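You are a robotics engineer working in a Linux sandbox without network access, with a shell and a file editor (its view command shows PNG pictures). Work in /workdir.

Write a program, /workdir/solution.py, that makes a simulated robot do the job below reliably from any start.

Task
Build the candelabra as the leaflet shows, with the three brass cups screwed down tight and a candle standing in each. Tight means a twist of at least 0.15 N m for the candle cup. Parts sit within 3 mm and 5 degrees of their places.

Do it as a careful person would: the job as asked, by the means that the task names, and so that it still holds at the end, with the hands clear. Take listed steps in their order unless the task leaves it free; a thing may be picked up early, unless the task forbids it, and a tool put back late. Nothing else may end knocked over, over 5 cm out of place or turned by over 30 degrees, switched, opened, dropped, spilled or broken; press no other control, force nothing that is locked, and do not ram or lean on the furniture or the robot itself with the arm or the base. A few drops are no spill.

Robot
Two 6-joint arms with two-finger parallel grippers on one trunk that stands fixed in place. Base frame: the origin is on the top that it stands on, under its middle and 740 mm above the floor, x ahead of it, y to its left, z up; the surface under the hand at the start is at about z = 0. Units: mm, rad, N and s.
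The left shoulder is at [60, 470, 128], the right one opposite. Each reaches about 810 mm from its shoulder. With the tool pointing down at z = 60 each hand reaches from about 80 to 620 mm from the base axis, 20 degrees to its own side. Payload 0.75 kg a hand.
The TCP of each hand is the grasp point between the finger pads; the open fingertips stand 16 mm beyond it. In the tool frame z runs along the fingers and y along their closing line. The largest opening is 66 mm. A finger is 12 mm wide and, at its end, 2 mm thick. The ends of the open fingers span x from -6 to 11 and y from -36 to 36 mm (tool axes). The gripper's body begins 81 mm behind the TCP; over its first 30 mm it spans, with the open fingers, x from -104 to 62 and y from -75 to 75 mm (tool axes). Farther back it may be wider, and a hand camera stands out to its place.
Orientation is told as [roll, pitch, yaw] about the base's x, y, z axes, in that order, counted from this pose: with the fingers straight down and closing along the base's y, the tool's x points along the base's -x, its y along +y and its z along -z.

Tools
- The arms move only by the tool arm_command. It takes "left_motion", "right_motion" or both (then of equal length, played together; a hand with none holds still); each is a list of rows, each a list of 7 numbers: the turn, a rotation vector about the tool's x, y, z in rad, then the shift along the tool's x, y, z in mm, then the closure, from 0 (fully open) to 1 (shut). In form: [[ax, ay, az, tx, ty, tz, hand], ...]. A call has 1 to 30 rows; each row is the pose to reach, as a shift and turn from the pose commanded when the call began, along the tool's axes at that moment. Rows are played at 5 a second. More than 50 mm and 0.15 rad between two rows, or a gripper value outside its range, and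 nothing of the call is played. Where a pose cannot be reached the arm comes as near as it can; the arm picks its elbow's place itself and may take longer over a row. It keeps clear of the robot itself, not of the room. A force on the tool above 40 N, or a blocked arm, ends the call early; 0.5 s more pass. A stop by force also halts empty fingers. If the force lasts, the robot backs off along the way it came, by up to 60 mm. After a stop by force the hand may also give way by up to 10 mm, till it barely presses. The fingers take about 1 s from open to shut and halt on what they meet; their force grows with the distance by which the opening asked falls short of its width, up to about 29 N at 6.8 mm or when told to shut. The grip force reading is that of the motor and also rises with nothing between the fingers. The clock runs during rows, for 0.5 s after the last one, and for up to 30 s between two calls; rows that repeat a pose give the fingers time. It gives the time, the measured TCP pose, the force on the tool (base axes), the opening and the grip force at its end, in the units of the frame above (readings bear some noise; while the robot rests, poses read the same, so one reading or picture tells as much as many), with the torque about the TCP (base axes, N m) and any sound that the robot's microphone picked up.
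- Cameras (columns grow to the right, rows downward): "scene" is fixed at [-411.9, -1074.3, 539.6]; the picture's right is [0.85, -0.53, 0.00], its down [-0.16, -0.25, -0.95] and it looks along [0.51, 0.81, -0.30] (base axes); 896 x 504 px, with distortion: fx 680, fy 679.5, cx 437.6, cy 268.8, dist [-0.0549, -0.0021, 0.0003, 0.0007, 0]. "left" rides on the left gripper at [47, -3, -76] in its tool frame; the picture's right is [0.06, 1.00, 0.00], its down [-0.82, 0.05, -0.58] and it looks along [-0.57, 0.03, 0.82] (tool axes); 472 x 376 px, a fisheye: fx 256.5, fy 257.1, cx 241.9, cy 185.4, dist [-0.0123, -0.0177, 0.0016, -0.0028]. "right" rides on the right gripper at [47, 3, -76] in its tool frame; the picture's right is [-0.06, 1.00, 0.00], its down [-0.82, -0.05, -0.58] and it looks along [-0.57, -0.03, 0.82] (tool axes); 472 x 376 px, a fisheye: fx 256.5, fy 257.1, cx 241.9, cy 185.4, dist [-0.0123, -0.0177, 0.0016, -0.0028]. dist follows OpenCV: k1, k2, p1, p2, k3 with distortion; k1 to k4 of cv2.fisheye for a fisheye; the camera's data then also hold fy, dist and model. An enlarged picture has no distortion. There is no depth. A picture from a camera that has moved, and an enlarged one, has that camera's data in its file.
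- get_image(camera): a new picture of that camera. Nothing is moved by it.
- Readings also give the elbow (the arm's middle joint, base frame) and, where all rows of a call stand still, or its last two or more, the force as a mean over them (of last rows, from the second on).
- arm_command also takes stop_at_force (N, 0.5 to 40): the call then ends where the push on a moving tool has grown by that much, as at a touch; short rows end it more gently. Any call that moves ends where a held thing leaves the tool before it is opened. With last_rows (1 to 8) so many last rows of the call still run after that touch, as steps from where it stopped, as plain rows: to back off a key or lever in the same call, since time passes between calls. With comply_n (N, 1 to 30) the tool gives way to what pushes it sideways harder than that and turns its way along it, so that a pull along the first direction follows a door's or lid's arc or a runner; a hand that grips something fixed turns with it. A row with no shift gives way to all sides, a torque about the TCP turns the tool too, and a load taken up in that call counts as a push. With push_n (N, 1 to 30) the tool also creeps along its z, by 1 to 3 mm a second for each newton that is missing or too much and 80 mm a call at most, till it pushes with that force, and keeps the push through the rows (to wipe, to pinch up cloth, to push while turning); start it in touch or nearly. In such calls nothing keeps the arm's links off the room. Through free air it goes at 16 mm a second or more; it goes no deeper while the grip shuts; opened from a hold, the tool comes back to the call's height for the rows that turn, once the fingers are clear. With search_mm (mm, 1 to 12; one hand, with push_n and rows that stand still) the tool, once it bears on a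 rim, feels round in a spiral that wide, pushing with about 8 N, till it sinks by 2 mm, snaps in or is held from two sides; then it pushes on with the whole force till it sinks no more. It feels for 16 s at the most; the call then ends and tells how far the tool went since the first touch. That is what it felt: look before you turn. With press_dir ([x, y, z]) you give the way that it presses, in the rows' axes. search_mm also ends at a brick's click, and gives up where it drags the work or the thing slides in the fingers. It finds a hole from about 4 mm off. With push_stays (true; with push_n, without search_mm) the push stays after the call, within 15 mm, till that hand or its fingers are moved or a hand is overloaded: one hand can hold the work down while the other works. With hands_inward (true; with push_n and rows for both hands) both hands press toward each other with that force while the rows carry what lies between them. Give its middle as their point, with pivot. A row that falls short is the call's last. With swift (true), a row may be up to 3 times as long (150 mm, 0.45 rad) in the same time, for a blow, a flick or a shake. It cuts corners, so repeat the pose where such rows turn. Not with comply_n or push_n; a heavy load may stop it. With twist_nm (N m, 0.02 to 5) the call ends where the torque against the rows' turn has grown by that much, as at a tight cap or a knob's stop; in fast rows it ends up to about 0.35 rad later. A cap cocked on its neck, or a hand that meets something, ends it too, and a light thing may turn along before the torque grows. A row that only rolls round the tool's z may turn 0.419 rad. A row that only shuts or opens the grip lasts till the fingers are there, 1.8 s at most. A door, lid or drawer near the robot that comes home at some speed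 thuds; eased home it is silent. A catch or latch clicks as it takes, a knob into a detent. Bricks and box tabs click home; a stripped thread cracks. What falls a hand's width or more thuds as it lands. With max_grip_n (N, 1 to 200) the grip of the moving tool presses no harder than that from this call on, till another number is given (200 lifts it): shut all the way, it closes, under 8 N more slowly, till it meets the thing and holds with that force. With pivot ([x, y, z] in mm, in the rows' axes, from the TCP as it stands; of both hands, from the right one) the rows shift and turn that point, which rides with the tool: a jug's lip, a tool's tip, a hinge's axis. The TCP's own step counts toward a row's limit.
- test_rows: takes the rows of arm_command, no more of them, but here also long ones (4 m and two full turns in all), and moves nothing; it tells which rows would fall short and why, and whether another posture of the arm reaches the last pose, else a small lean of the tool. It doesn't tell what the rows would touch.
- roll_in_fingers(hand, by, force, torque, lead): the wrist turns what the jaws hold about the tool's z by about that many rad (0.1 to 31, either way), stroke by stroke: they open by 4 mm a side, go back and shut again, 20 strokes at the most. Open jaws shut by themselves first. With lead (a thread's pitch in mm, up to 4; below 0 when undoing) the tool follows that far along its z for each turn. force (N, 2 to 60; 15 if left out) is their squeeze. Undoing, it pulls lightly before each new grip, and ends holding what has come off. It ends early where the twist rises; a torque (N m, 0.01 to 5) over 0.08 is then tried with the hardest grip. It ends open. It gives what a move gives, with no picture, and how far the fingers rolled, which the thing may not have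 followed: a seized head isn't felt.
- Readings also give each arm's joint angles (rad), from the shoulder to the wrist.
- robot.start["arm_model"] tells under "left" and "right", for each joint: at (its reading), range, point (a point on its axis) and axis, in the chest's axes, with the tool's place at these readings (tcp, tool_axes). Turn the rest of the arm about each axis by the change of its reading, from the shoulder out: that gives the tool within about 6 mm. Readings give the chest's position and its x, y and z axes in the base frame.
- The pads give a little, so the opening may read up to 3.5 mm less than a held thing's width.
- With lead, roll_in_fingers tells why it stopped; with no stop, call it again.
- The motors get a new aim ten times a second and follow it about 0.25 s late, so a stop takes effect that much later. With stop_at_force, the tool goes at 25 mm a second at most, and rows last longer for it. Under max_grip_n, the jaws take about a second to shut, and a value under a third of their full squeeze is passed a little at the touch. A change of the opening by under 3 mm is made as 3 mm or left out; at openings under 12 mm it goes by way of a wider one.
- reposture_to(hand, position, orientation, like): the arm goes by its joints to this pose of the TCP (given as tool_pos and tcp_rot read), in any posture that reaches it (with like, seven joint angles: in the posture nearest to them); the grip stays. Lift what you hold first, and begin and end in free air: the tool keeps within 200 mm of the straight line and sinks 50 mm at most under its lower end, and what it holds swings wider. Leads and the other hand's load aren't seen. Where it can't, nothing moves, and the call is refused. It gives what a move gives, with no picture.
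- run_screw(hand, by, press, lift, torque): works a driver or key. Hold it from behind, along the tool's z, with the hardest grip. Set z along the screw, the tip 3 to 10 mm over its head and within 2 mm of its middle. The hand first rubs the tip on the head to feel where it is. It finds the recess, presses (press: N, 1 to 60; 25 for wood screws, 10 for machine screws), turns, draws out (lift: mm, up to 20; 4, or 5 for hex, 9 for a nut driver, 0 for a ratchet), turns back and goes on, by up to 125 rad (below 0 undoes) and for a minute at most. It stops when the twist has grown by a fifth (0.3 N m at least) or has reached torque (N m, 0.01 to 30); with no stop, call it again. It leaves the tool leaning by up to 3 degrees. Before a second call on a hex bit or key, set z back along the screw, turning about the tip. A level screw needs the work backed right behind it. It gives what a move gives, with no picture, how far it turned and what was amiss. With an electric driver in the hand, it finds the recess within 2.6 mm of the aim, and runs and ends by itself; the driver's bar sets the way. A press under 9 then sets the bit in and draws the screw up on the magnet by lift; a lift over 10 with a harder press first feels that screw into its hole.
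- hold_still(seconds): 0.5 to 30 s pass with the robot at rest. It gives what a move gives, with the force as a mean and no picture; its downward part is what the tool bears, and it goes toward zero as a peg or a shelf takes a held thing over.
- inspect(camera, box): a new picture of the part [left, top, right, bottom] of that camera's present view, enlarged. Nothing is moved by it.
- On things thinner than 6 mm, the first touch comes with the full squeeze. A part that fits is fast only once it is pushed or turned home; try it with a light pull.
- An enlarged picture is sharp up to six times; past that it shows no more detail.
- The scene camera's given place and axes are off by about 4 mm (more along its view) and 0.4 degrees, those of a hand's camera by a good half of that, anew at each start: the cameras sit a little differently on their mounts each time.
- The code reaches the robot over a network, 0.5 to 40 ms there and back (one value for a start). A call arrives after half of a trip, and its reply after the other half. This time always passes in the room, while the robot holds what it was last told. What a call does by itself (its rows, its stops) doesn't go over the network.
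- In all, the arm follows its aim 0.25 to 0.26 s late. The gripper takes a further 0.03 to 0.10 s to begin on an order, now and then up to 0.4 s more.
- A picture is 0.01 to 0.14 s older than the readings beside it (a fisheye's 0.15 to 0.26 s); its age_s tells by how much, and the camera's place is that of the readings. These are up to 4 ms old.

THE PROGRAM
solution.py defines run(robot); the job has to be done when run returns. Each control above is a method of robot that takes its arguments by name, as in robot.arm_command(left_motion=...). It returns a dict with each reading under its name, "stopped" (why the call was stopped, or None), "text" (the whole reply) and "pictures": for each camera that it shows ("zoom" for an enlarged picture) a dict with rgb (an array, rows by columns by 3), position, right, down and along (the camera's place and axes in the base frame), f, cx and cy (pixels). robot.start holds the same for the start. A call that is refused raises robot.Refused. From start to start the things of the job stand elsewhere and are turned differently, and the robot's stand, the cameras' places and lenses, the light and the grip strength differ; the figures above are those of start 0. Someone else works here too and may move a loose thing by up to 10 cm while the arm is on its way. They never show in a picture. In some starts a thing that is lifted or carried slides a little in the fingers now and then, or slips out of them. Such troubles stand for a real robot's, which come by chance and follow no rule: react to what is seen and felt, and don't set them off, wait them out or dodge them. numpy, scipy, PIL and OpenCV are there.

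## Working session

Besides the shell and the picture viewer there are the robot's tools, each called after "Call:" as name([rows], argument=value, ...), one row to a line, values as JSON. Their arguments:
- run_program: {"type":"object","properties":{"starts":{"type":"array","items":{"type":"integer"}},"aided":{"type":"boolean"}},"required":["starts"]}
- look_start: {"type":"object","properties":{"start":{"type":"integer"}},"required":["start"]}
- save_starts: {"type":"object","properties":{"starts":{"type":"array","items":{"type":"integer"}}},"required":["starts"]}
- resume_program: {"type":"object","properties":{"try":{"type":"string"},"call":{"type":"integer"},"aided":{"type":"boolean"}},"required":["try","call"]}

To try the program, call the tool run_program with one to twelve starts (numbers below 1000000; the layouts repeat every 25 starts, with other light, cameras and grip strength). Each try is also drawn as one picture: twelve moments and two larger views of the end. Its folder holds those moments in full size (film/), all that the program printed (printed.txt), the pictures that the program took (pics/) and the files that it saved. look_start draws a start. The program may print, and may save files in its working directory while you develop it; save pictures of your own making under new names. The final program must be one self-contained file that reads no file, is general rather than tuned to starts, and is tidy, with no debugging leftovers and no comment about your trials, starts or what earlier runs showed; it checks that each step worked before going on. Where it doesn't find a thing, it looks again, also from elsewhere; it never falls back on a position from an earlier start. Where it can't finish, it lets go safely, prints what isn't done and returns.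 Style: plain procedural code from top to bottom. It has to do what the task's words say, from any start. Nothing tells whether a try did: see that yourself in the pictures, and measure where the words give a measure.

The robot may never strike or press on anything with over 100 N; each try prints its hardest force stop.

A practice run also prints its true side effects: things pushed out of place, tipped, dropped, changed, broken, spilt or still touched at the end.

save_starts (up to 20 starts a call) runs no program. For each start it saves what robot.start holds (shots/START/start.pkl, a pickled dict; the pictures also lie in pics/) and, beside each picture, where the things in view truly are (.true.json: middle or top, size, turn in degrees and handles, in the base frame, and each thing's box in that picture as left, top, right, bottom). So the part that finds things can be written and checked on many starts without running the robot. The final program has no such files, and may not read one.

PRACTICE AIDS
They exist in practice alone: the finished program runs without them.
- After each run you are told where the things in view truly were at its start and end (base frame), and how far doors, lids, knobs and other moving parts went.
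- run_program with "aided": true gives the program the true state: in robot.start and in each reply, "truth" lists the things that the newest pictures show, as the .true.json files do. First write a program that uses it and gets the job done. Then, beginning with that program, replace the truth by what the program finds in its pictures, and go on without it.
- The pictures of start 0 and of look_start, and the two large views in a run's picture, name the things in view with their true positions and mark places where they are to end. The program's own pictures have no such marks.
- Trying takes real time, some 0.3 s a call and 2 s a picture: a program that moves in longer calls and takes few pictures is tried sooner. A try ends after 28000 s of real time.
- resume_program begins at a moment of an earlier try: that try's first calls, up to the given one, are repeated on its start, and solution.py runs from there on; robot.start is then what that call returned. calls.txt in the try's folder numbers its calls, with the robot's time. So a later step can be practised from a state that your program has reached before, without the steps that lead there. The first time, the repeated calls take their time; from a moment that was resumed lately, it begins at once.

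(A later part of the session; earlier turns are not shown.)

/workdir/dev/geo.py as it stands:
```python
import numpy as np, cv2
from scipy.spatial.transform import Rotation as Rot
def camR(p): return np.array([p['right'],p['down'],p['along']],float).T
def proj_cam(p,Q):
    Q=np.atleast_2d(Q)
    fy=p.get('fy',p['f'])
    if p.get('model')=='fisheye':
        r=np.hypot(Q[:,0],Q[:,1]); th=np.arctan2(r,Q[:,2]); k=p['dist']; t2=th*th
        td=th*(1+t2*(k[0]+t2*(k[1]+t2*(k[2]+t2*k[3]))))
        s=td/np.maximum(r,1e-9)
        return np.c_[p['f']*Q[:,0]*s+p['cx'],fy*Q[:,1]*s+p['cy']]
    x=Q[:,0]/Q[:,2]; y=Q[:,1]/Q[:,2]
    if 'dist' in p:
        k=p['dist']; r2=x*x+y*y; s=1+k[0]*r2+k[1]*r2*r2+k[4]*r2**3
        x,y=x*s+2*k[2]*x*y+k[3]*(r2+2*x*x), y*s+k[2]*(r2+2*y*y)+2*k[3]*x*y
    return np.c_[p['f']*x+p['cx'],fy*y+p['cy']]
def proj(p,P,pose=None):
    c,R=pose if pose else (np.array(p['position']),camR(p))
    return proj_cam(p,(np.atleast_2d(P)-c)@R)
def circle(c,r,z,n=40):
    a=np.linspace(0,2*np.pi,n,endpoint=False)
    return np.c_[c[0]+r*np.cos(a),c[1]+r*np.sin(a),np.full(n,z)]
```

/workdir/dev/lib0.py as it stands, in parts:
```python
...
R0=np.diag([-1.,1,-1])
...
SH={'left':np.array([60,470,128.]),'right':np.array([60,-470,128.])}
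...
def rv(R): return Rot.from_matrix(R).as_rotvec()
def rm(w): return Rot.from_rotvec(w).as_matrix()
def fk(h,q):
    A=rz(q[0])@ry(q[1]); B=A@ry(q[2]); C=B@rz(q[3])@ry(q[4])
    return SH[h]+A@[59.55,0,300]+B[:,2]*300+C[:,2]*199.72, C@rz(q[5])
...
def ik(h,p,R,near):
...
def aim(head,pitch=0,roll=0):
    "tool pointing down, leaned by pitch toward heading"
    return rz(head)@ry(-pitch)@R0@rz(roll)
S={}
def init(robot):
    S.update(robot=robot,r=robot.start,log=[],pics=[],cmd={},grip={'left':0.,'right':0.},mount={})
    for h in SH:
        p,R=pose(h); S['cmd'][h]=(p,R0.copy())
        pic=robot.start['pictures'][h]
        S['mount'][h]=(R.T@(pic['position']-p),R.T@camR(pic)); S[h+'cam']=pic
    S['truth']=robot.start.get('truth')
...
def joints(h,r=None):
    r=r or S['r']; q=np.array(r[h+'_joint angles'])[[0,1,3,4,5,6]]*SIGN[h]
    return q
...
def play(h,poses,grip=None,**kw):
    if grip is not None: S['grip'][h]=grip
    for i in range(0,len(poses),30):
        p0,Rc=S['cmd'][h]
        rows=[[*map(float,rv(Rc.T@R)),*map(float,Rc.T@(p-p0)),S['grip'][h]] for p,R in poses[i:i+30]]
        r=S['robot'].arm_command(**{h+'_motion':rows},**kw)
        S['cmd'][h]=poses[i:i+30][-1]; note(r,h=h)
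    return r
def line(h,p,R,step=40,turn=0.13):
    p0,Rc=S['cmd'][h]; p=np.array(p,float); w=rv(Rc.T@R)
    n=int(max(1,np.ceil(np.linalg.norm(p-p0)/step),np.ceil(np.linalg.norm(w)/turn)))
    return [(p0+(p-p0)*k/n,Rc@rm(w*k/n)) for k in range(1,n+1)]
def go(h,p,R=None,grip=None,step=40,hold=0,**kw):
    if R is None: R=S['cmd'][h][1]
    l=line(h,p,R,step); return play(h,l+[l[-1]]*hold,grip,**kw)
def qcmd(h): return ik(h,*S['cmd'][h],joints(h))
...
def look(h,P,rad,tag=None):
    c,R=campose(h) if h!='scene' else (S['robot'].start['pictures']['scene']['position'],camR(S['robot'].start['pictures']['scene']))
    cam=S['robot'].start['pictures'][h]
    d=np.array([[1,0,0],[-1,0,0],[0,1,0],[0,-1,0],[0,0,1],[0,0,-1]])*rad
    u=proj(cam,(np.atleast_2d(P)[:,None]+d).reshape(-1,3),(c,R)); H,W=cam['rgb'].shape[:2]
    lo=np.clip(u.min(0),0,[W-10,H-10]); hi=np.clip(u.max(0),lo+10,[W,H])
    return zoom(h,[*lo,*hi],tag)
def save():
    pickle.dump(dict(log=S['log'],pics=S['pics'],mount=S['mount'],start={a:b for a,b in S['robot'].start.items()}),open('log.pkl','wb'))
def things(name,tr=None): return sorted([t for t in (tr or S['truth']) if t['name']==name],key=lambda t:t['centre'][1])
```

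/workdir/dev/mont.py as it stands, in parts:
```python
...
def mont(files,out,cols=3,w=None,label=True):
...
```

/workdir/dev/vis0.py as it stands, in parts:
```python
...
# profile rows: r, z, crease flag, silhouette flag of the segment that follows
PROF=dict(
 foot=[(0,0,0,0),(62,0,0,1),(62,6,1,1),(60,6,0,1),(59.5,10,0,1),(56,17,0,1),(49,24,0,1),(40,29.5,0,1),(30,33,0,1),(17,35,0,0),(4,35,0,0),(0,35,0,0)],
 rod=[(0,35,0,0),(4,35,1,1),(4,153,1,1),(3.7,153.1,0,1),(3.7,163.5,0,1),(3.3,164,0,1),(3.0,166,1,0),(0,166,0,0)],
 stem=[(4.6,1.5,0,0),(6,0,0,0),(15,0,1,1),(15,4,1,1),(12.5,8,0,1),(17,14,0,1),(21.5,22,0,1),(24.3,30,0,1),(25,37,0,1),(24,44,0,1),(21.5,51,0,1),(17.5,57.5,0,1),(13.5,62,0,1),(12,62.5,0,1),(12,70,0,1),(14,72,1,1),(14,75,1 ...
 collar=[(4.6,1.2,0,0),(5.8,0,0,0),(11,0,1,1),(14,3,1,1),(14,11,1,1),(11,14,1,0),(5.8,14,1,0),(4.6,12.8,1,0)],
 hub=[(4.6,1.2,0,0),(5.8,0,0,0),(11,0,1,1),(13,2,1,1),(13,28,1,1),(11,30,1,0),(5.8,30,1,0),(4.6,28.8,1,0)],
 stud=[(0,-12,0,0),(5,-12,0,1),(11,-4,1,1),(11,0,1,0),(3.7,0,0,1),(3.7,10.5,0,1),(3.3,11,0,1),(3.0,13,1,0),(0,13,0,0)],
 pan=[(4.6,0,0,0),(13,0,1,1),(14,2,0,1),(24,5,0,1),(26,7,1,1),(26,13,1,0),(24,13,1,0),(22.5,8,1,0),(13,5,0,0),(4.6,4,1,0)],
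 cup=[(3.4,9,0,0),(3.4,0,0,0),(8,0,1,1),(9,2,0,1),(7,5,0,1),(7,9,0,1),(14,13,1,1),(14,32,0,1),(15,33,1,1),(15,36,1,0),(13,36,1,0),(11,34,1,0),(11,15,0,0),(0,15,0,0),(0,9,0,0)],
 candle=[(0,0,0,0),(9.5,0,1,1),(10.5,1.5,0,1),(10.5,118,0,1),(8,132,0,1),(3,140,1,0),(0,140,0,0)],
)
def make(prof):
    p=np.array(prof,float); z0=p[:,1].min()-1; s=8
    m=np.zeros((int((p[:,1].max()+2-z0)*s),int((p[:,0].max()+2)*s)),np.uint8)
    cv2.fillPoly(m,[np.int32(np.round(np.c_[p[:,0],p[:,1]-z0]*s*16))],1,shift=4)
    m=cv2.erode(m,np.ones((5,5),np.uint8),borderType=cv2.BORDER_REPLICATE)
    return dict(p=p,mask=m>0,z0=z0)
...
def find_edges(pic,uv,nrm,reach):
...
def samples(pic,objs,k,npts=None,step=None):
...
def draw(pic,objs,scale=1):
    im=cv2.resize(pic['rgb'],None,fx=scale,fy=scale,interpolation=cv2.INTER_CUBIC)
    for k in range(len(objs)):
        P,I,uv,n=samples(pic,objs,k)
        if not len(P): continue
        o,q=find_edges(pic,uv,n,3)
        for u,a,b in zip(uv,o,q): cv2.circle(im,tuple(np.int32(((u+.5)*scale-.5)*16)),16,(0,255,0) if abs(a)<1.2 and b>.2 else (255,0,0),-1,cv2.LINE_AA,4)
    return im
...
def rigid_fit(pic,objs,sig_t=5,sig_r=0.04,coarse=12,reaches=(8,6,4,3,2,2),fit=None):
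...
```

View /workdir/dev/a.png

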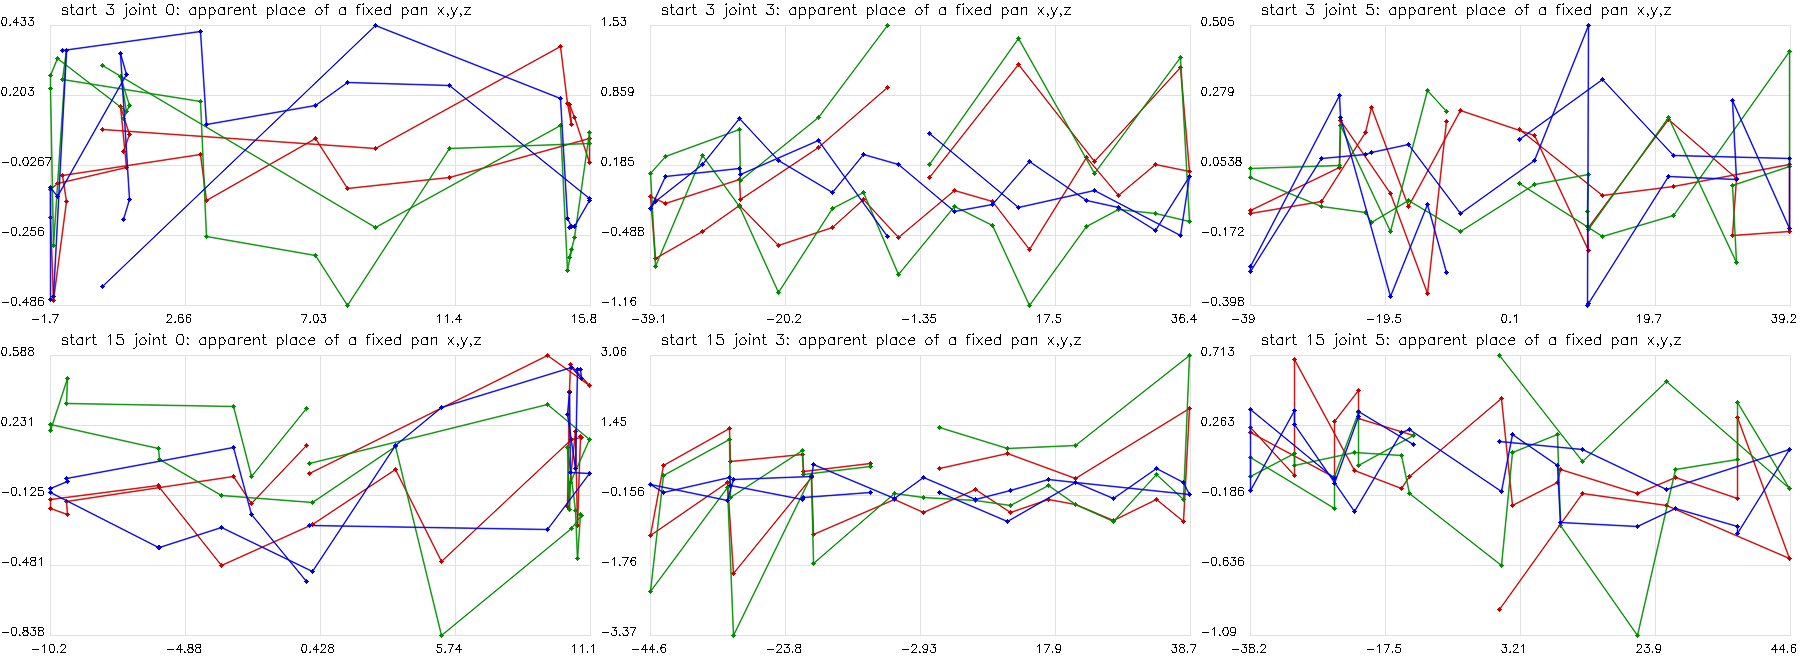

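```bash
cd /workdir; cat > /tmp/o.py <<'E'
import sys; sys.path.insert(0,'/workdir/dev')
from lib0 import *; from mont import mont; from vis0 import *
L=pickle.load(open('runs/008_start3/log.pkl','rb'))
def rect(pic,t,R,r1,z0,z1,s,zs=5):
    C=-R.T@t; rho,phi=np.hypot(C[0],C[1]),np.arctan2(C[1],C[0])
    r,z=np.meshgrid(np.arange(-r1,r1,1/s),np.arange(z1,z0,-1/s)); a=phi+np.sign(r+1e-9)*np.arccos(np.abs(r)/rho)
    P=np.stack([np.abs(r)*np.cos(a),np.abs(r)*np.sin(a),z],-1); im=cv2.remap(pic['rgb'],pix(pic,P@R.T+t).astype(np.float32),None,cv2.INTER_CUBIC)
    o=im.copy()
    for x in range(-r1//zs*zs,r1,zs): cv2.line(o,(int((x+r1)*s),0),(int((x+r1)*s),2000),(0,255,0) if x%(2*zs)==0 else (255,255,255)); cv2.putText(im,str(x),(int((x+r1)*s),10),0,.35,(255,0,0))
    for y in range(z0//zs*zs,z1,zs): cv2.line(o,(0,int((z1-y)*s)),(2000,int((z1-y)*s)),(0,255,0) if y%(2*zs)==0 else (255,255,255)); cv2.putText(im,str(y),(0,int((z1-y)*s)),0,.35,(255,0,0))
    return cv2.addWeighted(im,.75,o,.25,0)
def fit(i,W,off,rot,**k):
    pic=L['pics'][i]['pic']; c,R=pic['position'],camR(pic); D=rm(np.radians(rot))
    objs=[(n,R.T@(D@(np.array(p)-W[0][1])+W[0][1]+off-c),R.T@D) for n,p in W]
    o2,q=rigid_fit(pic,objs,**k); print(i,round(q,2),R@o2[0][1]+c-W[0][1],np.degrees(rv(R@o2[0][2]))); return pic,o2
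ims=[]
# stem: pose carried over from the close view of its top at the same place
pic,o=fit(1,[('stem',np.array([245,-250,12]))],[-7.9,8.8,-9.7],[2.4,.4,0],coarse=0)
c,R=pic['position'],camR(pic); tw=c+R@o[0][1]; Rw=R@o[0][2]
p=L['pics'][3]['pic']; ims.append(rect(p,camR(p).T@(tw-p['position']),camR(p).T@Rw,30,-4,80,7))
p=L['pics'][0]['pic']; ims.append(rect(p,camR(p).T@(tw-p['position']),camR(p).T@Rw,30,-4,80,7))
pic,o=fit(7,[('hub',np.array([320,-310,40]))],[-6.2,6.2,-11.1],[2.2,.2,0],coarse=0)
c,R=pic['position'],camR(pic); tw=c+R@o[0][1]; Rw=R@o[0][2]
p=L['pics'][8]['pic']; ims.append(rect(p,camR(p).T@(tw+Rw@[0,-90,17]-p['position']),camR(p).T@Rw,16,-20,16,14,2))
p=L['pics'][9]['pic']; t=camR(p).T@(tw-p['position']); Rr=camR(p).T@Rw
y,z=np.meshgrid(np.arange(15,-105,-.2),np.arange(40,-35,-.2)); im=cv2.remap(p['rgb'],pix(p,np.stack([0*y,y,z],-1)@Rr.T+t).astype(np.float32),None,cv2.INTER_CUBIC)
for k in range(0,110,10): cv2.line(im,((15+k)*5,0),((15+k)*5,600),(0,255,0)); cv2.line(im,(0,k*5),(600,k*5),(0,255,0))
ims.append(im)
pic,o=fit(17,[('cup',np.array([332,265,12]))],[-3.9,11.2,-2],[-.8,1.6,0],coarse=0); ims.append(rect(pic,*o[0][1:],18,-3,39,14,2))
pic,o=fit(15,[('cup',np.array([332,265,12]))],[0,14,-6],[0,2,0],coarse=8); ims.append(rect(pic,*o[0][1:],18,-3,39,14,2))
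pic,o=fit(14,[('foot',np.array([268,102,0])),('rod',np.array([268,102,0]))],[-3.6,7.9,8.2],[1.2,.8,0],coarse=0); ims.append(rect(pic,*o[0][1:],66,-10,50,4.5))
pic,o=fit(13,[('rod',np.array([268,102,0]))],[-6,16,8],[0,0,0],coarse=10); ims.append(rect(pic,*o[0][1:],10,140,170,18,2))
mont(ims,'dev/a.png',4)
E
python3 /tmp/o.py
```

```text
1 0.86 [-7.86  8.81 -9.71] [2.39 0.42 0.  ]
7 0.83 [ -6.18   6.2  -11.14] [ 2.24  0.17 -0.  ]
17 0.53 [-3.92 11.24 -2.07] [-0.84  1.61  0.  ]
15 0.61 [ 1.97 17.87 -9.59] [ 0.44  0.27 -0.01]
14 0.72 [-4.13  7.6   8.6 ] [1.33 1.16 0.02]
13 0.49 [-5.36 23.71  7.8 ] [ 1.19  0.39 -0.  ]
```

View /workdir/dev/a.png

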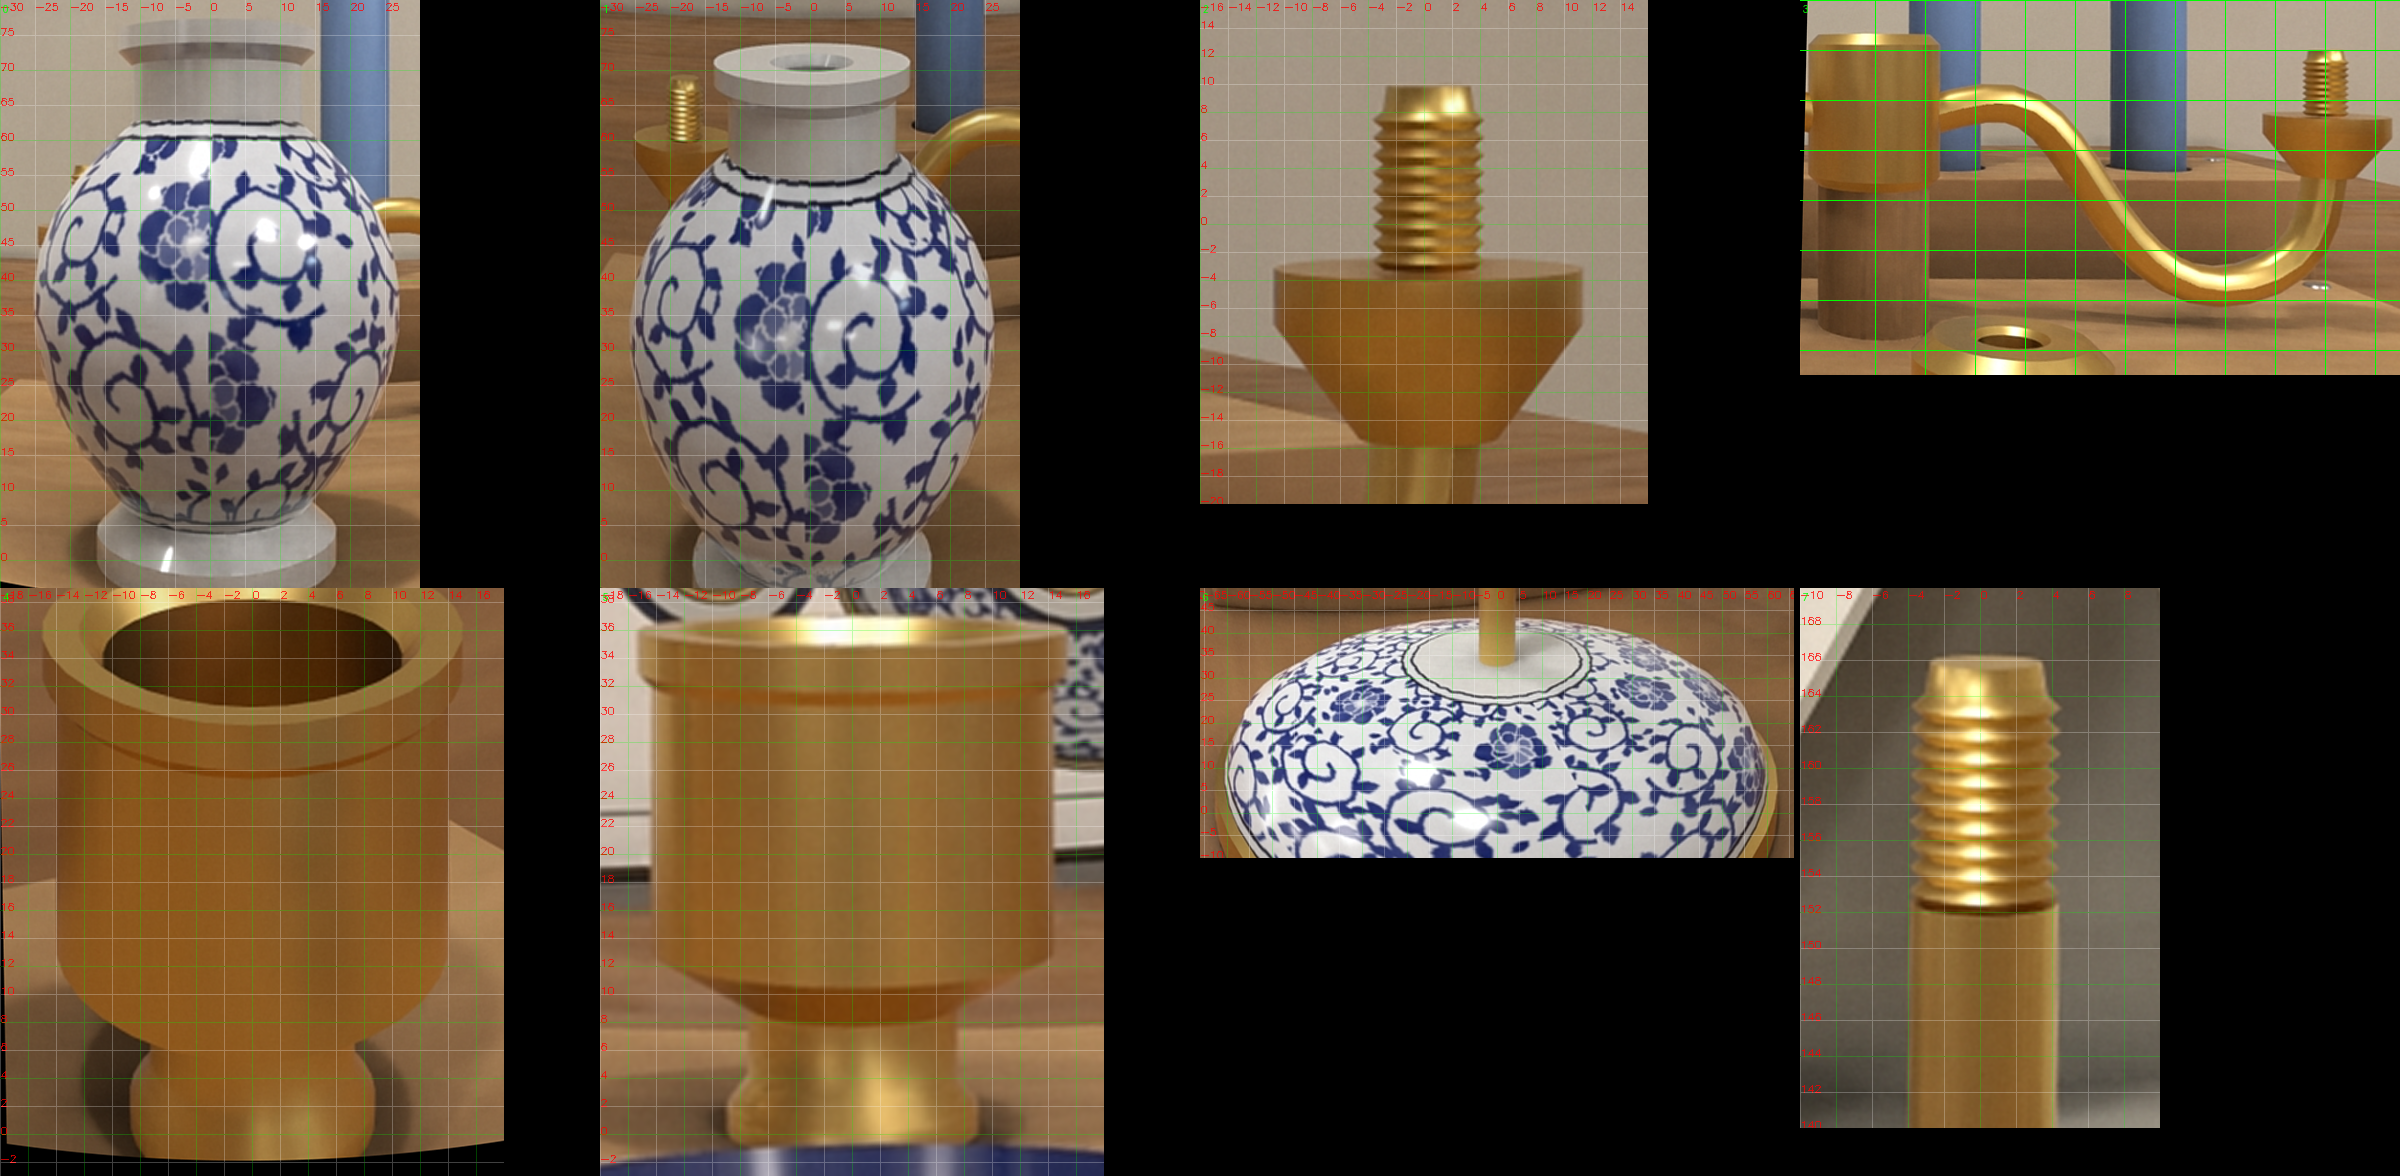

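```bash
cd /workdir; python3 - <<'E'
import re
s=open('dev/vis0.py').read()
a=s.index('PROF=dict('); b=s.index('def make(')
s=s[:a]+'''PROF=dict(
 foot=[(0,0,0,0),(62,0,1,1),(62,6,1,1),(60,6,0,1),(59.5,10,0,1),(56,17,0,1),(49,24,0,1),(40,29,0,1),(30,32.7,0,1),(18,35,0,0),(4,35,0,0),(0,35,0,0)],
 rod=[(0,35,0,0),(4,35,1,1),(4,152.5,1,1),(3.7,152.6,0,1),(3.7,163.5,0,1),(3.3,164,0,1),(3.05,166,1,0),(0,166,0,0)],
 stem=[(4.6,1.5,0,0),(6,0,0,0),(17,0,1,1),(17,4,1,1),(13,8,0,1),(17,13,0,1),(21,20,0,1),(24.5,28,0,1),(26,37,0,1),(24.6,46,0,1),(21,53,0,1),(16.5,58.7,0,1),(12,63,0,1),(12,70,0,1),(14,72,1,1),(14,75,1,0),(6,75,1,0),(4.6,73.5,1,0)],
 collar=[(4.6,1.2,0,0),(5.8,0,0,0),(11,0,1,1),(14,3,1,1),(14,11,1,1),(11,14,1,0),(5.8,14,1,0),(4.6,12.8,1,0)],
 hub=[(4.6,1.2,0,0),(5.8,0,0,0),(11,0,1,1),(13,2,1,1),(13,28,1,1),(11,30,1,0),(5.8,30,1,0),(4.6,28.8,1,0)],
 stud=[(0,-12,0,0),(5,-12,1,1),(11,-3.8,1,1),(11,0,1,0),(3.7,0,1,1),(3.7,10.5,0,1),(3.3,11,0,1),(3.05,13,1,0),(0,13,0,0)],
 pan=[(4.6,0,0,0),(13,0,1,1),(14,2,0,1),(24,5,0,1),(26,7,1,1),(26,13,1,0),(24,13,1,0),(22.5,8,1,0),(13,5,0,0),(4.6,4,1,0)],
 cup=[(3.4,9,0,0),(3.4,0,0,0),(9,0,1,1),(9,2.5,0,1),(7.5,5,0,1),(7.5,9,0,1),(14,12.7,1,1),(14,32,0,1),(15,33,1,1),(15,36,1,0),(12.3,36,1,0),(10.9,34,1,0),(10.9,15,0,0),(0,15,0,0),(0,9,0,0)],
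 candle=[(0,0,0,0),(9.5,0,1,1),(10.5,1.5,0,1),(10.5,118,0,1),(8.2,132,0,1),(2.5,140,1,0),(0,140,0,0)],
)
'''+s[b:]
open('dev/vis0.py','w').write(s)
E
cat > dev/exp5.py <<'E'
import sys; sys.path.insert(0,'/workdir/dev')
from lib0 import *
def jgo(h,q):
    q0=qcmd(h); L=[fk(h,q0+(q-q0)*t) for t in np.linspace(0,1,41)]
    n=int(max(max(np.linalg.norm(a[0]-b[0])/42,np.linalg.norm(rv(a[1].T@b[1]))/0.135) for a,b in zip(L,L[1:]))*40)+1
    if min(l[0][2] for l in L)<195: return False
    play(h,[fk(h,q0+(q-q0)*k/n) for k in range(1,n+1)]); return True
def run(robot):
    init(robot); rng=np.random.default_rng(1)
    try:
        foot=np.array(things('candelabra foot')[0]['centre']); arm=np.array(things('brass arm')[0]['centre']); cup=np.array(things('candle cup')[1]['centre'])
        go('left',[230,400,300],R0)
        for h,T in(('right',[arm+[0,0,10]]*14+[foot]*14),('left',[cup+[-42,0,0]]*12+[foot]*16)):
            for tg in T:
                for trial in range(3000):
                    rad=np.arctan2(*(tg-SH[h])[1::-1]); tilt=rng.uniform(-.3,1.0)
                    R=aim(rad+rng.uniform(-.6,.6),tilt,rng.uniform(-1.5,1.5) if tilt<.3 else rng.uniform(-.3,.3))
                    view=R@S['mount'][h][1]@np.array([rng.uniform(-.1,.1),-0.5,0.87])
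                    p=tg-view*rng.uniform(190,330)-R@S['mount'][h][0]
                    q=ik(h,p,R,qcmd(h))
                    if q is None or p[2]<205 or p[0]>350 or p[0]<140 or q[2]<.6 or q[2]>2.4 or abs(q[3])>1.2 or not .35<q[4]<2.05 or abs(q[5])>2.4 or abs(q[0])>1.35 or (p-199*R[:,2])[0]<130: continue
                    if jgo(h,q): break
                else: continue
                time.sleep(.6); look(h,tg,105,tag='cal')
            go(h,S['cmd'][h][0]+[0,0,30]); go(h,[230,-350 if h=='right' else 400,280],R0)
    finally: save()
E
cp dev/exp5.py solution.py
```

```text
(no output)
```

Call:
run_program(starts=[3,15,22,10], aided=true)

```text
start 3: the program ran to its end; ended at 153 s after 117 calls; force stops 0; side effects: none; picture: runs/009_start3/film.png
truly, at the start (base frame, mm): candelabra foot middle [268.0, 102.0, 83.0], turned -89.0 degrees; china stem middle [245.0, -250.0, 50.0], turned 180.0 degrees; brass collar middle [264.0, -322.0, 19.0], turned 175.0 degrees; brass arm middle [320.0, -310.0, 42.0], turned -90.0 degrees; drip pan middle [248.0, 435.0, 19.0], turned 180.0 degrees; dinner candle middle [415.0, -285.0, 78.0], turned 180.0 degrees; drip pan middle [248.0, 350.0, 19.0], turned 180.0 degrees; dinner candle middle [415.0, -345.0, 78.0], turned 180.0 degrees; drip pan middle [248.0, 265.0, 19.0], turned 180.0 degrees; dinner candle middle [415.0, -405.0, 78.0], turned 180.0 degrees; candle cup middle [332.0, 435.0, 30.0], turned 180.0 degrees; candle cup middle [332.0, 350.0, 30.0], turned 180.0 degrees; candle cup middle [332.0, 265.0, 30.0], turned 180.0 degrees; leaflet middle [588.0, 347.0, 133.0], turned -75.0 degrees
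truly, at the end (base frame, mm): candelabra foot middle [268.0, 102.0, 83.0], turned -89.0 degrees; china stem middle [245.0, -250.0, 50.0], turned 180.0 degrees; brass collar middle [264.0, -322.0, 19.0], turned 175.0 degrees; brass arm middle [320.0, -310.0, 42.0], turned -90.0 degrees; drip pan middle [248.0, 435.0, 19.0], turned 180.0 degrees; dinner candle middle [415.0, -285.0, 78.0], turned 180.0 degrees; drip pan middle [248.0, 350.0, 19.0], turned 180.0 degrees; dinner candle middle [415.0, -345.0, 78.0], turned 180.0 degrees; drip pan middle [248.0, 265.0, 19.0], turned 180.0 degrees; dinner candle middle [415.0, -405.0, 78.0], turned 180.0 degrees; candle cup middle [332.0, 435.0, 30.0], turned 180.0 degrees; candle cup middle [332.0, 350.0, 30.0], turned 180.0 degrees; candle cup middle [332.0, 265.0, 30.0], turned 180.0 degrees; jar medallion middle [210.0, 650.0, 16.0], turned -90.0 degrees; brass bridge middle [120.0, 650.0, 24.0], turned -90.0 degrees; leaflet middle [588.0, 347.0, 133.0], turned -75.0 degrees

start 15: the program ran to its end; ended at 153 s after 117 calls; force stops 0; side effects: none; picture: runs/009_start15/film.png
truly, at the start (base frame, mm): candelabra foot middle [306.0, 102.0, 83.0], turned -94.0 degrees; china stem middle [245.0, -250.0, 50.0], turned 180.0 degrees; brass collar middle [267.0, -390.0, 19.0], turned -177.0 degrees; brass arm middle [320.0, -310.0, 42.0], turned -90.0 degrees; drip pan middle [248.0, 435.0, 19.0], turned -180.0 degrees; dinner candle middle [415.0, -285.0, 78.0], turned -180.0 degrees; drip pan middle [248.0, 350.0, 19.0], turned -180.0 degrees; dinner candle middle [415.0, -345.0, 78.0], turned -180.0 degrees; drip pan middle [248.0, 265.0, 19.0], turned -180.0 degrees; dinner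 candle middle [415.0, -405.0, 78.0], turned -180.0 degrees; candle cup middle [332.0, 435.0, 30.0], turned 180.0 degrees; candle cup middle [332.0, 350.0, 30.0], turned 180.0 degrees; candle cup middle [332.0, 265.0, 30.0], turned 180.0 degrees; leaflet middle [615.0, 222.0, 133.0], turned -74.0 degrees
truly, at the end (base frame, mm): candelabra foot middle [233.0, 146.0, 83.0], turned -92.0 degrees; china stem middle [245.0, -250.0, 50.0], turned 180.0 degrees; brass collar middle [267.0, -390.0, 19.0], turned -177.0 degrees; brass arm middle [320.0, -310.0, 42.0], turned -90.0 degrees; drip pan middle [248.0, 435.0, 19.0], turned -180.0 degrees; dinner candle middle [415.0, -285.0, 78.0], turned -180.0 degrees; drip pan middle [248.0, 350.0, 19.0], turned -180.0 degrees; dinner candle middle [415.0, -345.0, 78.0], turned -180.0 degrees; drip pan middle [248.0, 265.0, 19.0], turned -180.0 degrees; dinner candle middle [415.0, -405.0, 78.0], turned -180.0 degrees; candle cup middle [332.0, 435.0, 30.0], turned 180.0 degrees; candle cup middle [332.0, 350.0, 30.0], turned 180.0 degrees; candle cup middle [332.0, 265.0, 30.0], turned 180.0 degrees; jar medallion middle [210.0, 650.0, 16.0], turned -90.0 degrees; brass bridge middle [120.0, 650.0, 24.0], turned -90.0 degrees

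start 22: the program ran to its end; ended at 156 s after 117 calls; force stops 0; side effects: none; picture: runs/009_start22/film.png
truly, at the start (base frame, mm): candelabra foot middle [225.0, 110.0, 83.0], turned -69.0 degrees; china stem middle [245.0, -250.0, 50.0], turned 180.0 degrees; brass collar middle [274.0, -376.0, 19.0], turned 162.0 degrees; brass arm middle [320.0, -310.0, 42.0], turned -90.0 degrees; drip pan middle [248.0, 435.0, 19.0], turned 180.0 degrees; dinner candle middle [415.0, -285.0, 78.0], turned 180.0 degrees; drip pan middle [248.0, 350.0, 19.0], turned 173.0 degrees; dinner candle middle [415.0, -345.0, 78.0], turned 180.0 degrees; drip pan middle [248.0, 265.0, 19.0], turned 180.0 degrees; dinner candle middle [415.0, -405.0, 78.0], turned 180.0 degrees; candle cup middle [332.0, 435.0, 30.0], turned 180.0 degrees; candle cup middle [332.0, 350.0, 30.0], turned 180.0 degrees; candle cup middle [332.0, 265.0, 30.0], turned 180.0 degrees; leaflet middle [599.0, 296.0, 133.0], turned -76.0 degrees
truly, at the end (base frame, mm): candelabra foot middle [225.0, 110.0, 83.0], turned -69.0 degrees; china stem middle [245.0, -250.0, 50.0], turned 180.0 degrees; brass collar middle [274.0, -376.0, 19.0], turned 162.0 degrees; brass arm middle [320.0, -310.0, 42.0], turned -90.0 degrees; drip pan middle [248.0, 435.0, 19.0], turned 180.0 degrees; dinner candle middle [415.0, -285.0, 78.0], turned 180.0 degrees; drip pan middle [248.0, 350.0, 19.0], turned 173.0 degrees; dinner candle middle [415.0, -345.0, 78.0], turned 180.0 degrees; drip pan middle [248.0, 265.0, 19.0], turned 180.0 degrees; dinner candle middle [415.0, -405.0, 78.0], turned 180.0 degrees; candle cup middle [332.0, 435.0, 30.0], turned 180.0 degrees; candle cup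 middle [332.0, 350.0, 30.0], turned 180.0 degrees; candle cup middle [332.0, 265.0, 30.0], turned 180.0 degrees; jar medallion middle [210.0, 650.0, 16.0], turned -90.0 degrees; brass bridge middle [120.0, 650.0, 24.0], turned -90.0 degrees; leaflet middle [599.0, 296.0, 133.0], turned -76.0 degrees

start 10: the program ran to its end; ended at 154 s after 117 calls; force stops 0; side effects: none; picture: runs/009_start10/film.png
truly, at the start (base frame, mm): candelabra foot middle [300.0, 95.0, 83.0], turned -95.0 degrees; china stem middle [245.0, -250.0, 50.0], turned 180.0 degrees; brass collar middle [252.0, -307.0, 19.0], turned 171.0 degrees; brass arm middle [320.0, -310.0, 42.0], turned -90.0 degrees; drip pan middle [248.0, 435.0, 19.0], turned 180.0 degrees; dinner candle middle [415.0, -285.0, 78.0], turned 180.0 degrees; drip pan middle [275.0, 343.0, 19.0], turned -178.0 degrees; dinner candle middle [415.0, -345.0, 78.0], turned 180.0 degrees; drip pan middle [248.0, 265.0, 19.0], turned 180.0 degrees; dinner candle middle [415.0, -405.0, 78.0], turned 180.0 degrees; candle cup middle [332.0, 435.0, 30.0], turned 180.0 degrees; candle cup middle [332.0, 350.0, 30.0], turned 180.0 degrees; candle cup middle [332.0, 265.0, 30.0], turned 180.0 degrees; leaflet middle [647.0, 382.0, 133.0], turned -90.0 degrees
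truly, at the end (base frame, mm): candelabra foot middle [300.0, 95.0, 83.0], turned -95.0 degrees; china stem middle [245.0, -250.0, 50.0], turned 180.0 degrees; brass collar middle [252.0, -307.0, 19.0], turned 171.0 degrees; brass arm middle [320.0, -310.0, 42.0], turned -90.0 degrees; drip pan middle [248.0, 435.0, 19.0], turned 180.0 degrees; dinner candle middle [415.0, -285.0, 78.0], turned 180.0 degrees; drip pan middle [275.0, 343.0, 19.0], turned -178.0 degrees; dinner candle middle [415.0, -345.0, 78.0], turned 180.0 degrees; drip pan middle [248.0, 265.0, 19.0], turned 180.0 degrees; dinner candle middle [415.0, -405.0, 78.0], turned 180.0 degrees; candle cup middle [332.0, 435.0, 30.0], turned 180.0 degrees; candle cup middle [332.0, 350.0, 30.0], turned 180.0 degrees; candle cup middle [332.0, 265.0, 30.0], turned 180.0 degrees; jar medallion middle [210.0, 650.0, 16.0], turned -90.0 degrees; brass bridge middle [120.0, 650.0, 24.0], turned -90.0 degrees
```

```bash
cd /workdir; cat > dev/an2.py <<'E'
import sys; sys.path.insert(0,'/workdir/dev')
from lib0 import *; from mont import mont; from vis0 import *
from scipy.optimize import least_squares
def world(tr):
    W=[]
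    for t in tr:
        x,y,z=t['centre']; n=t['name']
        if n=='candelabra foot': W+=[('foot',[x,y,0]),('rod',[x,y,0])]
        if n=='china stem': W+=[('stem',[x,y,12])]
        if n=='brass collar': W+=[('collar',[x,y,12])]
        if n=='brass arm': W+=[('hub',[x,y,40]),('stud',[x,y-90,54]),('stud',[x,y+90,54])]
        if n=='drip pan': W+=[('pan',[x,y,12])]
        if n=='candle cup': W+=[('cup',[x,y,12])]
        if n=='dinner candle': W+=[('candle',[x,y,8])]
    return [(n,np.array(p,float)) for n,p in W]
def qcam(e,mount):
    pic=e['pic']; Rt=camR(pic)@mount[1].T; return ik(e['h'],pic['position']-Rt@mount[0],Rt,joints(e['h'],e['read']))
def model(h,q,x,mount):
    p,R=fk(h,q+x[:6]); D=rm(x[6:9]); return p+R@(D@mount[0]+x[9:12]),R@D@mount[1]
def info(pic,objs):
    S_=[samples(pic,objs,k) for k in range(len(objs))]
    Q=np.vstack([s[0]@o[2].T+o[1] for s,o in zip(S_,objs)]); uv=np.vstack([s[2] for s in S_]); n=np.vstack([s[3] for s in S_])
    o,q=find_edges(pic,uv,n,2); Jq=pic['f']/Q[:,2:]*np.c_[n,-(n*Q[:,:2]).sum(1)/Q[:,2]]; J=np.c_[Jq,np.cross(Q,Jq)]
    w=q/(1+(o/.5)**2)**2/.25*0.03
    return J.T@(J*w[:,None])
def resid(c,R,d):
    # motion of the world in the measured camera's frame
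    D=R.T@d['R']; return d['L']@np.r_[R.T@(d['c']-c),rv(D)]
if __name__=='__main__':
  for s in map(int,sys.argv[1:]):
    L=pickle.load(open(f'runs/009_start{s}/log.pkl','rb')); out=[]; ims=[]
    for h in SH:
        x=np.zeros(12); data=[]; E=[e for e in L['pics'] if e['h']==h]; m=L['mount'][h]
        for rnd in range(2):
          for i,e in enumerate(E[:4] if rnd==0 else E):
            pic=e['pic']; q=qcam(e,m); c,R=model(h,q,x,m); W=world(e['truth'])
            objs=[(n,R.T@(p-c),R.T) for n,p in W]
            o2,ql=rigid_fit(pic,objs,coarse=25 if len(data)<4 else 10,sig_t=20,sig_r=.1,reaches=(14,10,8,6,4,3,2,2) if len(data)<4 else (8,6,4,3,2,2))
            Rt=o2[0][2].T; ct=W[0][1]-Rt@o2[0][1]; I=info(pic,o2); I=np.linalg.inv(np.linalg.inv(I+np.eye(6)*1e-6)+np.diag([.3**2]*3+[.001**2]*3))
            d=dict(h=h,q=q,c=ct,R=Rt,L=np.linalg.cholesky(I).T,ql=ql,W=W,i=i,pic={k:v for k,v in pic.items() if k in('rgb','f','cx','cy')})
            if rnd: print(s,h,round(ql,2),q,'pred err',ct-c,np.degrees(rv(Rt@R.T))); out.append(d)
            if rnd and i%4==0: ims.append(draw(pic,o2))
            if ql>.5: data.append(d)
            x=least_squares(lambda x:np.r_[np.concatenate([resid(*model(h,d['q'],x,m),d) for d in data]+[[]]),x/([.04]*9+[4]*3)],x,loss='soft_l1',f_scale=2).x
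            for k in list(pic):
                if k=='img' or isinstance(k,tuple): del pic[k]
        print(h,'x',np.degrees(x[:9]),x[9:])
    pickle.dump(dict(data=out,mount=L['mount']),open(f'dev/an2_{s}.pkl','wb')); mont(ims[:16],f'dev/an2_{s}.png',4)
E
export OMP_NUM_THREADS=1; (python3 dev/an2.py 3 15 > /tmp/a.txt &  python3 dev/an2.py 22 10 > /tmp/b.txt; wait); grep "^3 " /tmp/a.txt | awk 'NR%2==0'; grep " x " /tmp/a.txt /tmp/b.txt
```

```text
3 left 0.73 [-0.44 -0.51  2.   -0.05  1.48  0.9 ] pred err [ 4.01  1.77 -0.97] [-0.34  0.75 -0.09]
3 left 0.75 [-0.69 -0.65  2.2   0.19  1.35 -0.89] pred err [-1.45 -1.08 -0.33] [ 0.18 -0.34  0.06]
3 left 0.77 [-0.58 -0.    1.65  0.08  1.69 -0.8 ] pred err [ 3.84  3.86 -1.04] [-0.71  0.95  0.04]
3 left 0.71 [-0.51 -0.84  2.28 -0.05  1.31  0.36] pred err [-3.39 -3.33  0.74] [ 0.55 -0.89  0.13]
3 left 0.78 [-0.47 -0.22  1.82  0.    1.58 -0.01] pred err [ 2.83  2.01 -1.02] [-0.32  0.73 -0.05]
3 left 0.71 [-0.63 -0.85  2.17  0.1   1.43 -0.17] pred err [-4.6  -2.93 -0.94] [ 0.44 -0.98  0.2 ]
3 left 0.8 [-1.11  0.3   1.2   0.    1.66  0.25] pred err [ 2.82 -0.29 -0.36] [-0.4  -0.07 -0.02]
3 left 0.62 [-0.82 -0.47  2.23 -0.44  0.77  0.82] pred err [ 0.13 -1.66 -1.85] [-0.1  -0.58 -0.1 ]
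3 left 0.76 [-1.18 -0.09  1.5   0.1   1.48  0.75] pred err [ 0.88 -3.16  0.11] [ 0.11 -0.13  0.02]
3 left 0.81 [-1.05  0.41  0.94 -0.03  1.85  0.52] pred err [ 1.87 -1.06 -1.67] [-0.12  0.14 -0.05]
3 left 0.81 [-1.13  0.18  1.04  0.07  1.83  0.32] pred err [ 0.76 -0.83 -1.21] [-0.16 -0.03 -0.03]
3 left 0.8 [-1.   -0.02  1.64 -0.1   1.27  0.64] pred err [ 1.14 -2.9  -0.96] [ 0.14 -0.09 -0.03]
3 left 0.79 [-0.68 -0.42  1.89 -0.45  1.33  1.14] pred err [-1.19 -3.46 -0.92] [ 0.4  -0.27 -0.  ]
3 left 0.84 [-1.    0.29  1.06 -0.01  1.79 -0.11] pred err [ 0.8  -0.18 -1.57] [-0.21 -0.03  0.  ]
3 right 0.69 [ 0.76 -0.56  2.06 -0.23  1.35  0.75] pred err [0.63 0.37 0.16] [-0.05  0.09  0.06]
3 right 0.69 [ 0.63 -0.6   2.   -0.02  1.4   0.21] pred err [-1.73  0.22 -0.36] [-0.15 -0.29 -0.03]
3 right 0.68 [ 0.49 -0.24  1.59 -0.02  1.75  0.69] pred err [0.49 2.71 1.47] [-0.4   0.05  0.01]
3 right 0.67 [ 0.59 -0.89  2.24 -0.06  1.26  0.34] pred err [ 0.64 -0.78 -1.65] [0.18 0.01 0.06]
3 right 0.7 [ 0.24 -0.59  2.18  0.32  1.22 -0.65] pred err [-0.15  0.06 -0.27] [ 0.01 -0.   -0.01]
3 right 0.68 [ 0.44 -0.34  1.78  0.02  1.62  1.21] pred err [-0.35  3.75  1.5 ] [-0.56 -0.13  0.01]
3 right 0.67 [ 0.36 -0.29  1.85  0.14  1.45 -0.4 ] pred err [0.04 0.91 0.92] [-0.14 -0.02 -0.02]
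3 right 0.65 [ 1.29  0.67  0.56 -0.21  1.63  0.59] pred err [-2.64 -1.92  1.89] [ 0.15 -0.29  0.01]
3 right 0.74 [ 1.15  0.25  1.44  0.15  0.85 -0.39] pred err [-0.53 -2.92  0.63] [0.02 0.12 0.07]
3 right 0.72 [ 0.95  0.01  1.64  0.51  0.9  -0.99] pred err [-0.34 -2.81 -0.13] [0.05 0.1  0.06]
3 right 0.68 [ 0.78  0.08  1.75  0.94  0.97 -1.32] pred err [-0.44 -2.1   0.35] [-0.11  0.16  0.06]
3 right 0.59 [ 1.28  0.64  0.69 -0.12  1.48  0.26] pred err [-1.17 -1.42  1.15] [ 0.07 -0.16 -0.06]
3 right 0.52 [ 1.2   0.48  0.98 -0.03  1.28  0.32] pred err [-0.78 -1.53  1.  ] [ 0.08 -0.02 -0.03]
3 right 0.75 [ 0.91  0.29  1.18  0.48  1.28 -0.75] pred err [-0.82 -0.49  0.65] [-0.04  0.01  0.06]
/tmp/a.txt:left x [-0.96  0.11 -0.21  1.54 -0.81  0.28 -0.35  0.06  0.28] [0.31 2.   0.91]
/tmp/a.txt:right x [-0.39  0.66 -0.22  0.13  0.89 -1.44 -0.19  0.16 -1.44] [-0.85 -1.4  -0.08]
/tmp/a.txt:left x [-1.6   0.32 -0.36  3.86 -0.23 -0.56 -0.39  0.18 -0.56] [0.91 2.14 0.08]
/tmp/a.txt:right x [-0.36  0.07  0.14  0.83  0.06  0.4  -0.01 -0.03  0.4 ] [ 1.76 -2.59 -3.8 ]
/tmp/b.txt:left x [-0.4   0.58 -0.41  1.82  0.27 -0.26 -0.01  0.12 -0.26] [2.13 1.27 1.44]
/tmp/b.txt:right x [-0.22  0.21 -0.06  0.04  0.56  0.01 -0.23  0.09  0.01] [-2.59  0.86 -1.81]
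/tmp/b.txt:left x [-1.3   0.62 -0.61  3.64  0.44 -0.75 -0.45  0.33 -0.75] [-1.08 -2.8   0.93]
/tmp/b.txt:right x [0. 0. 0. 0. 0. 0. 0. 0. 0.] [0. 0. 0.]
```

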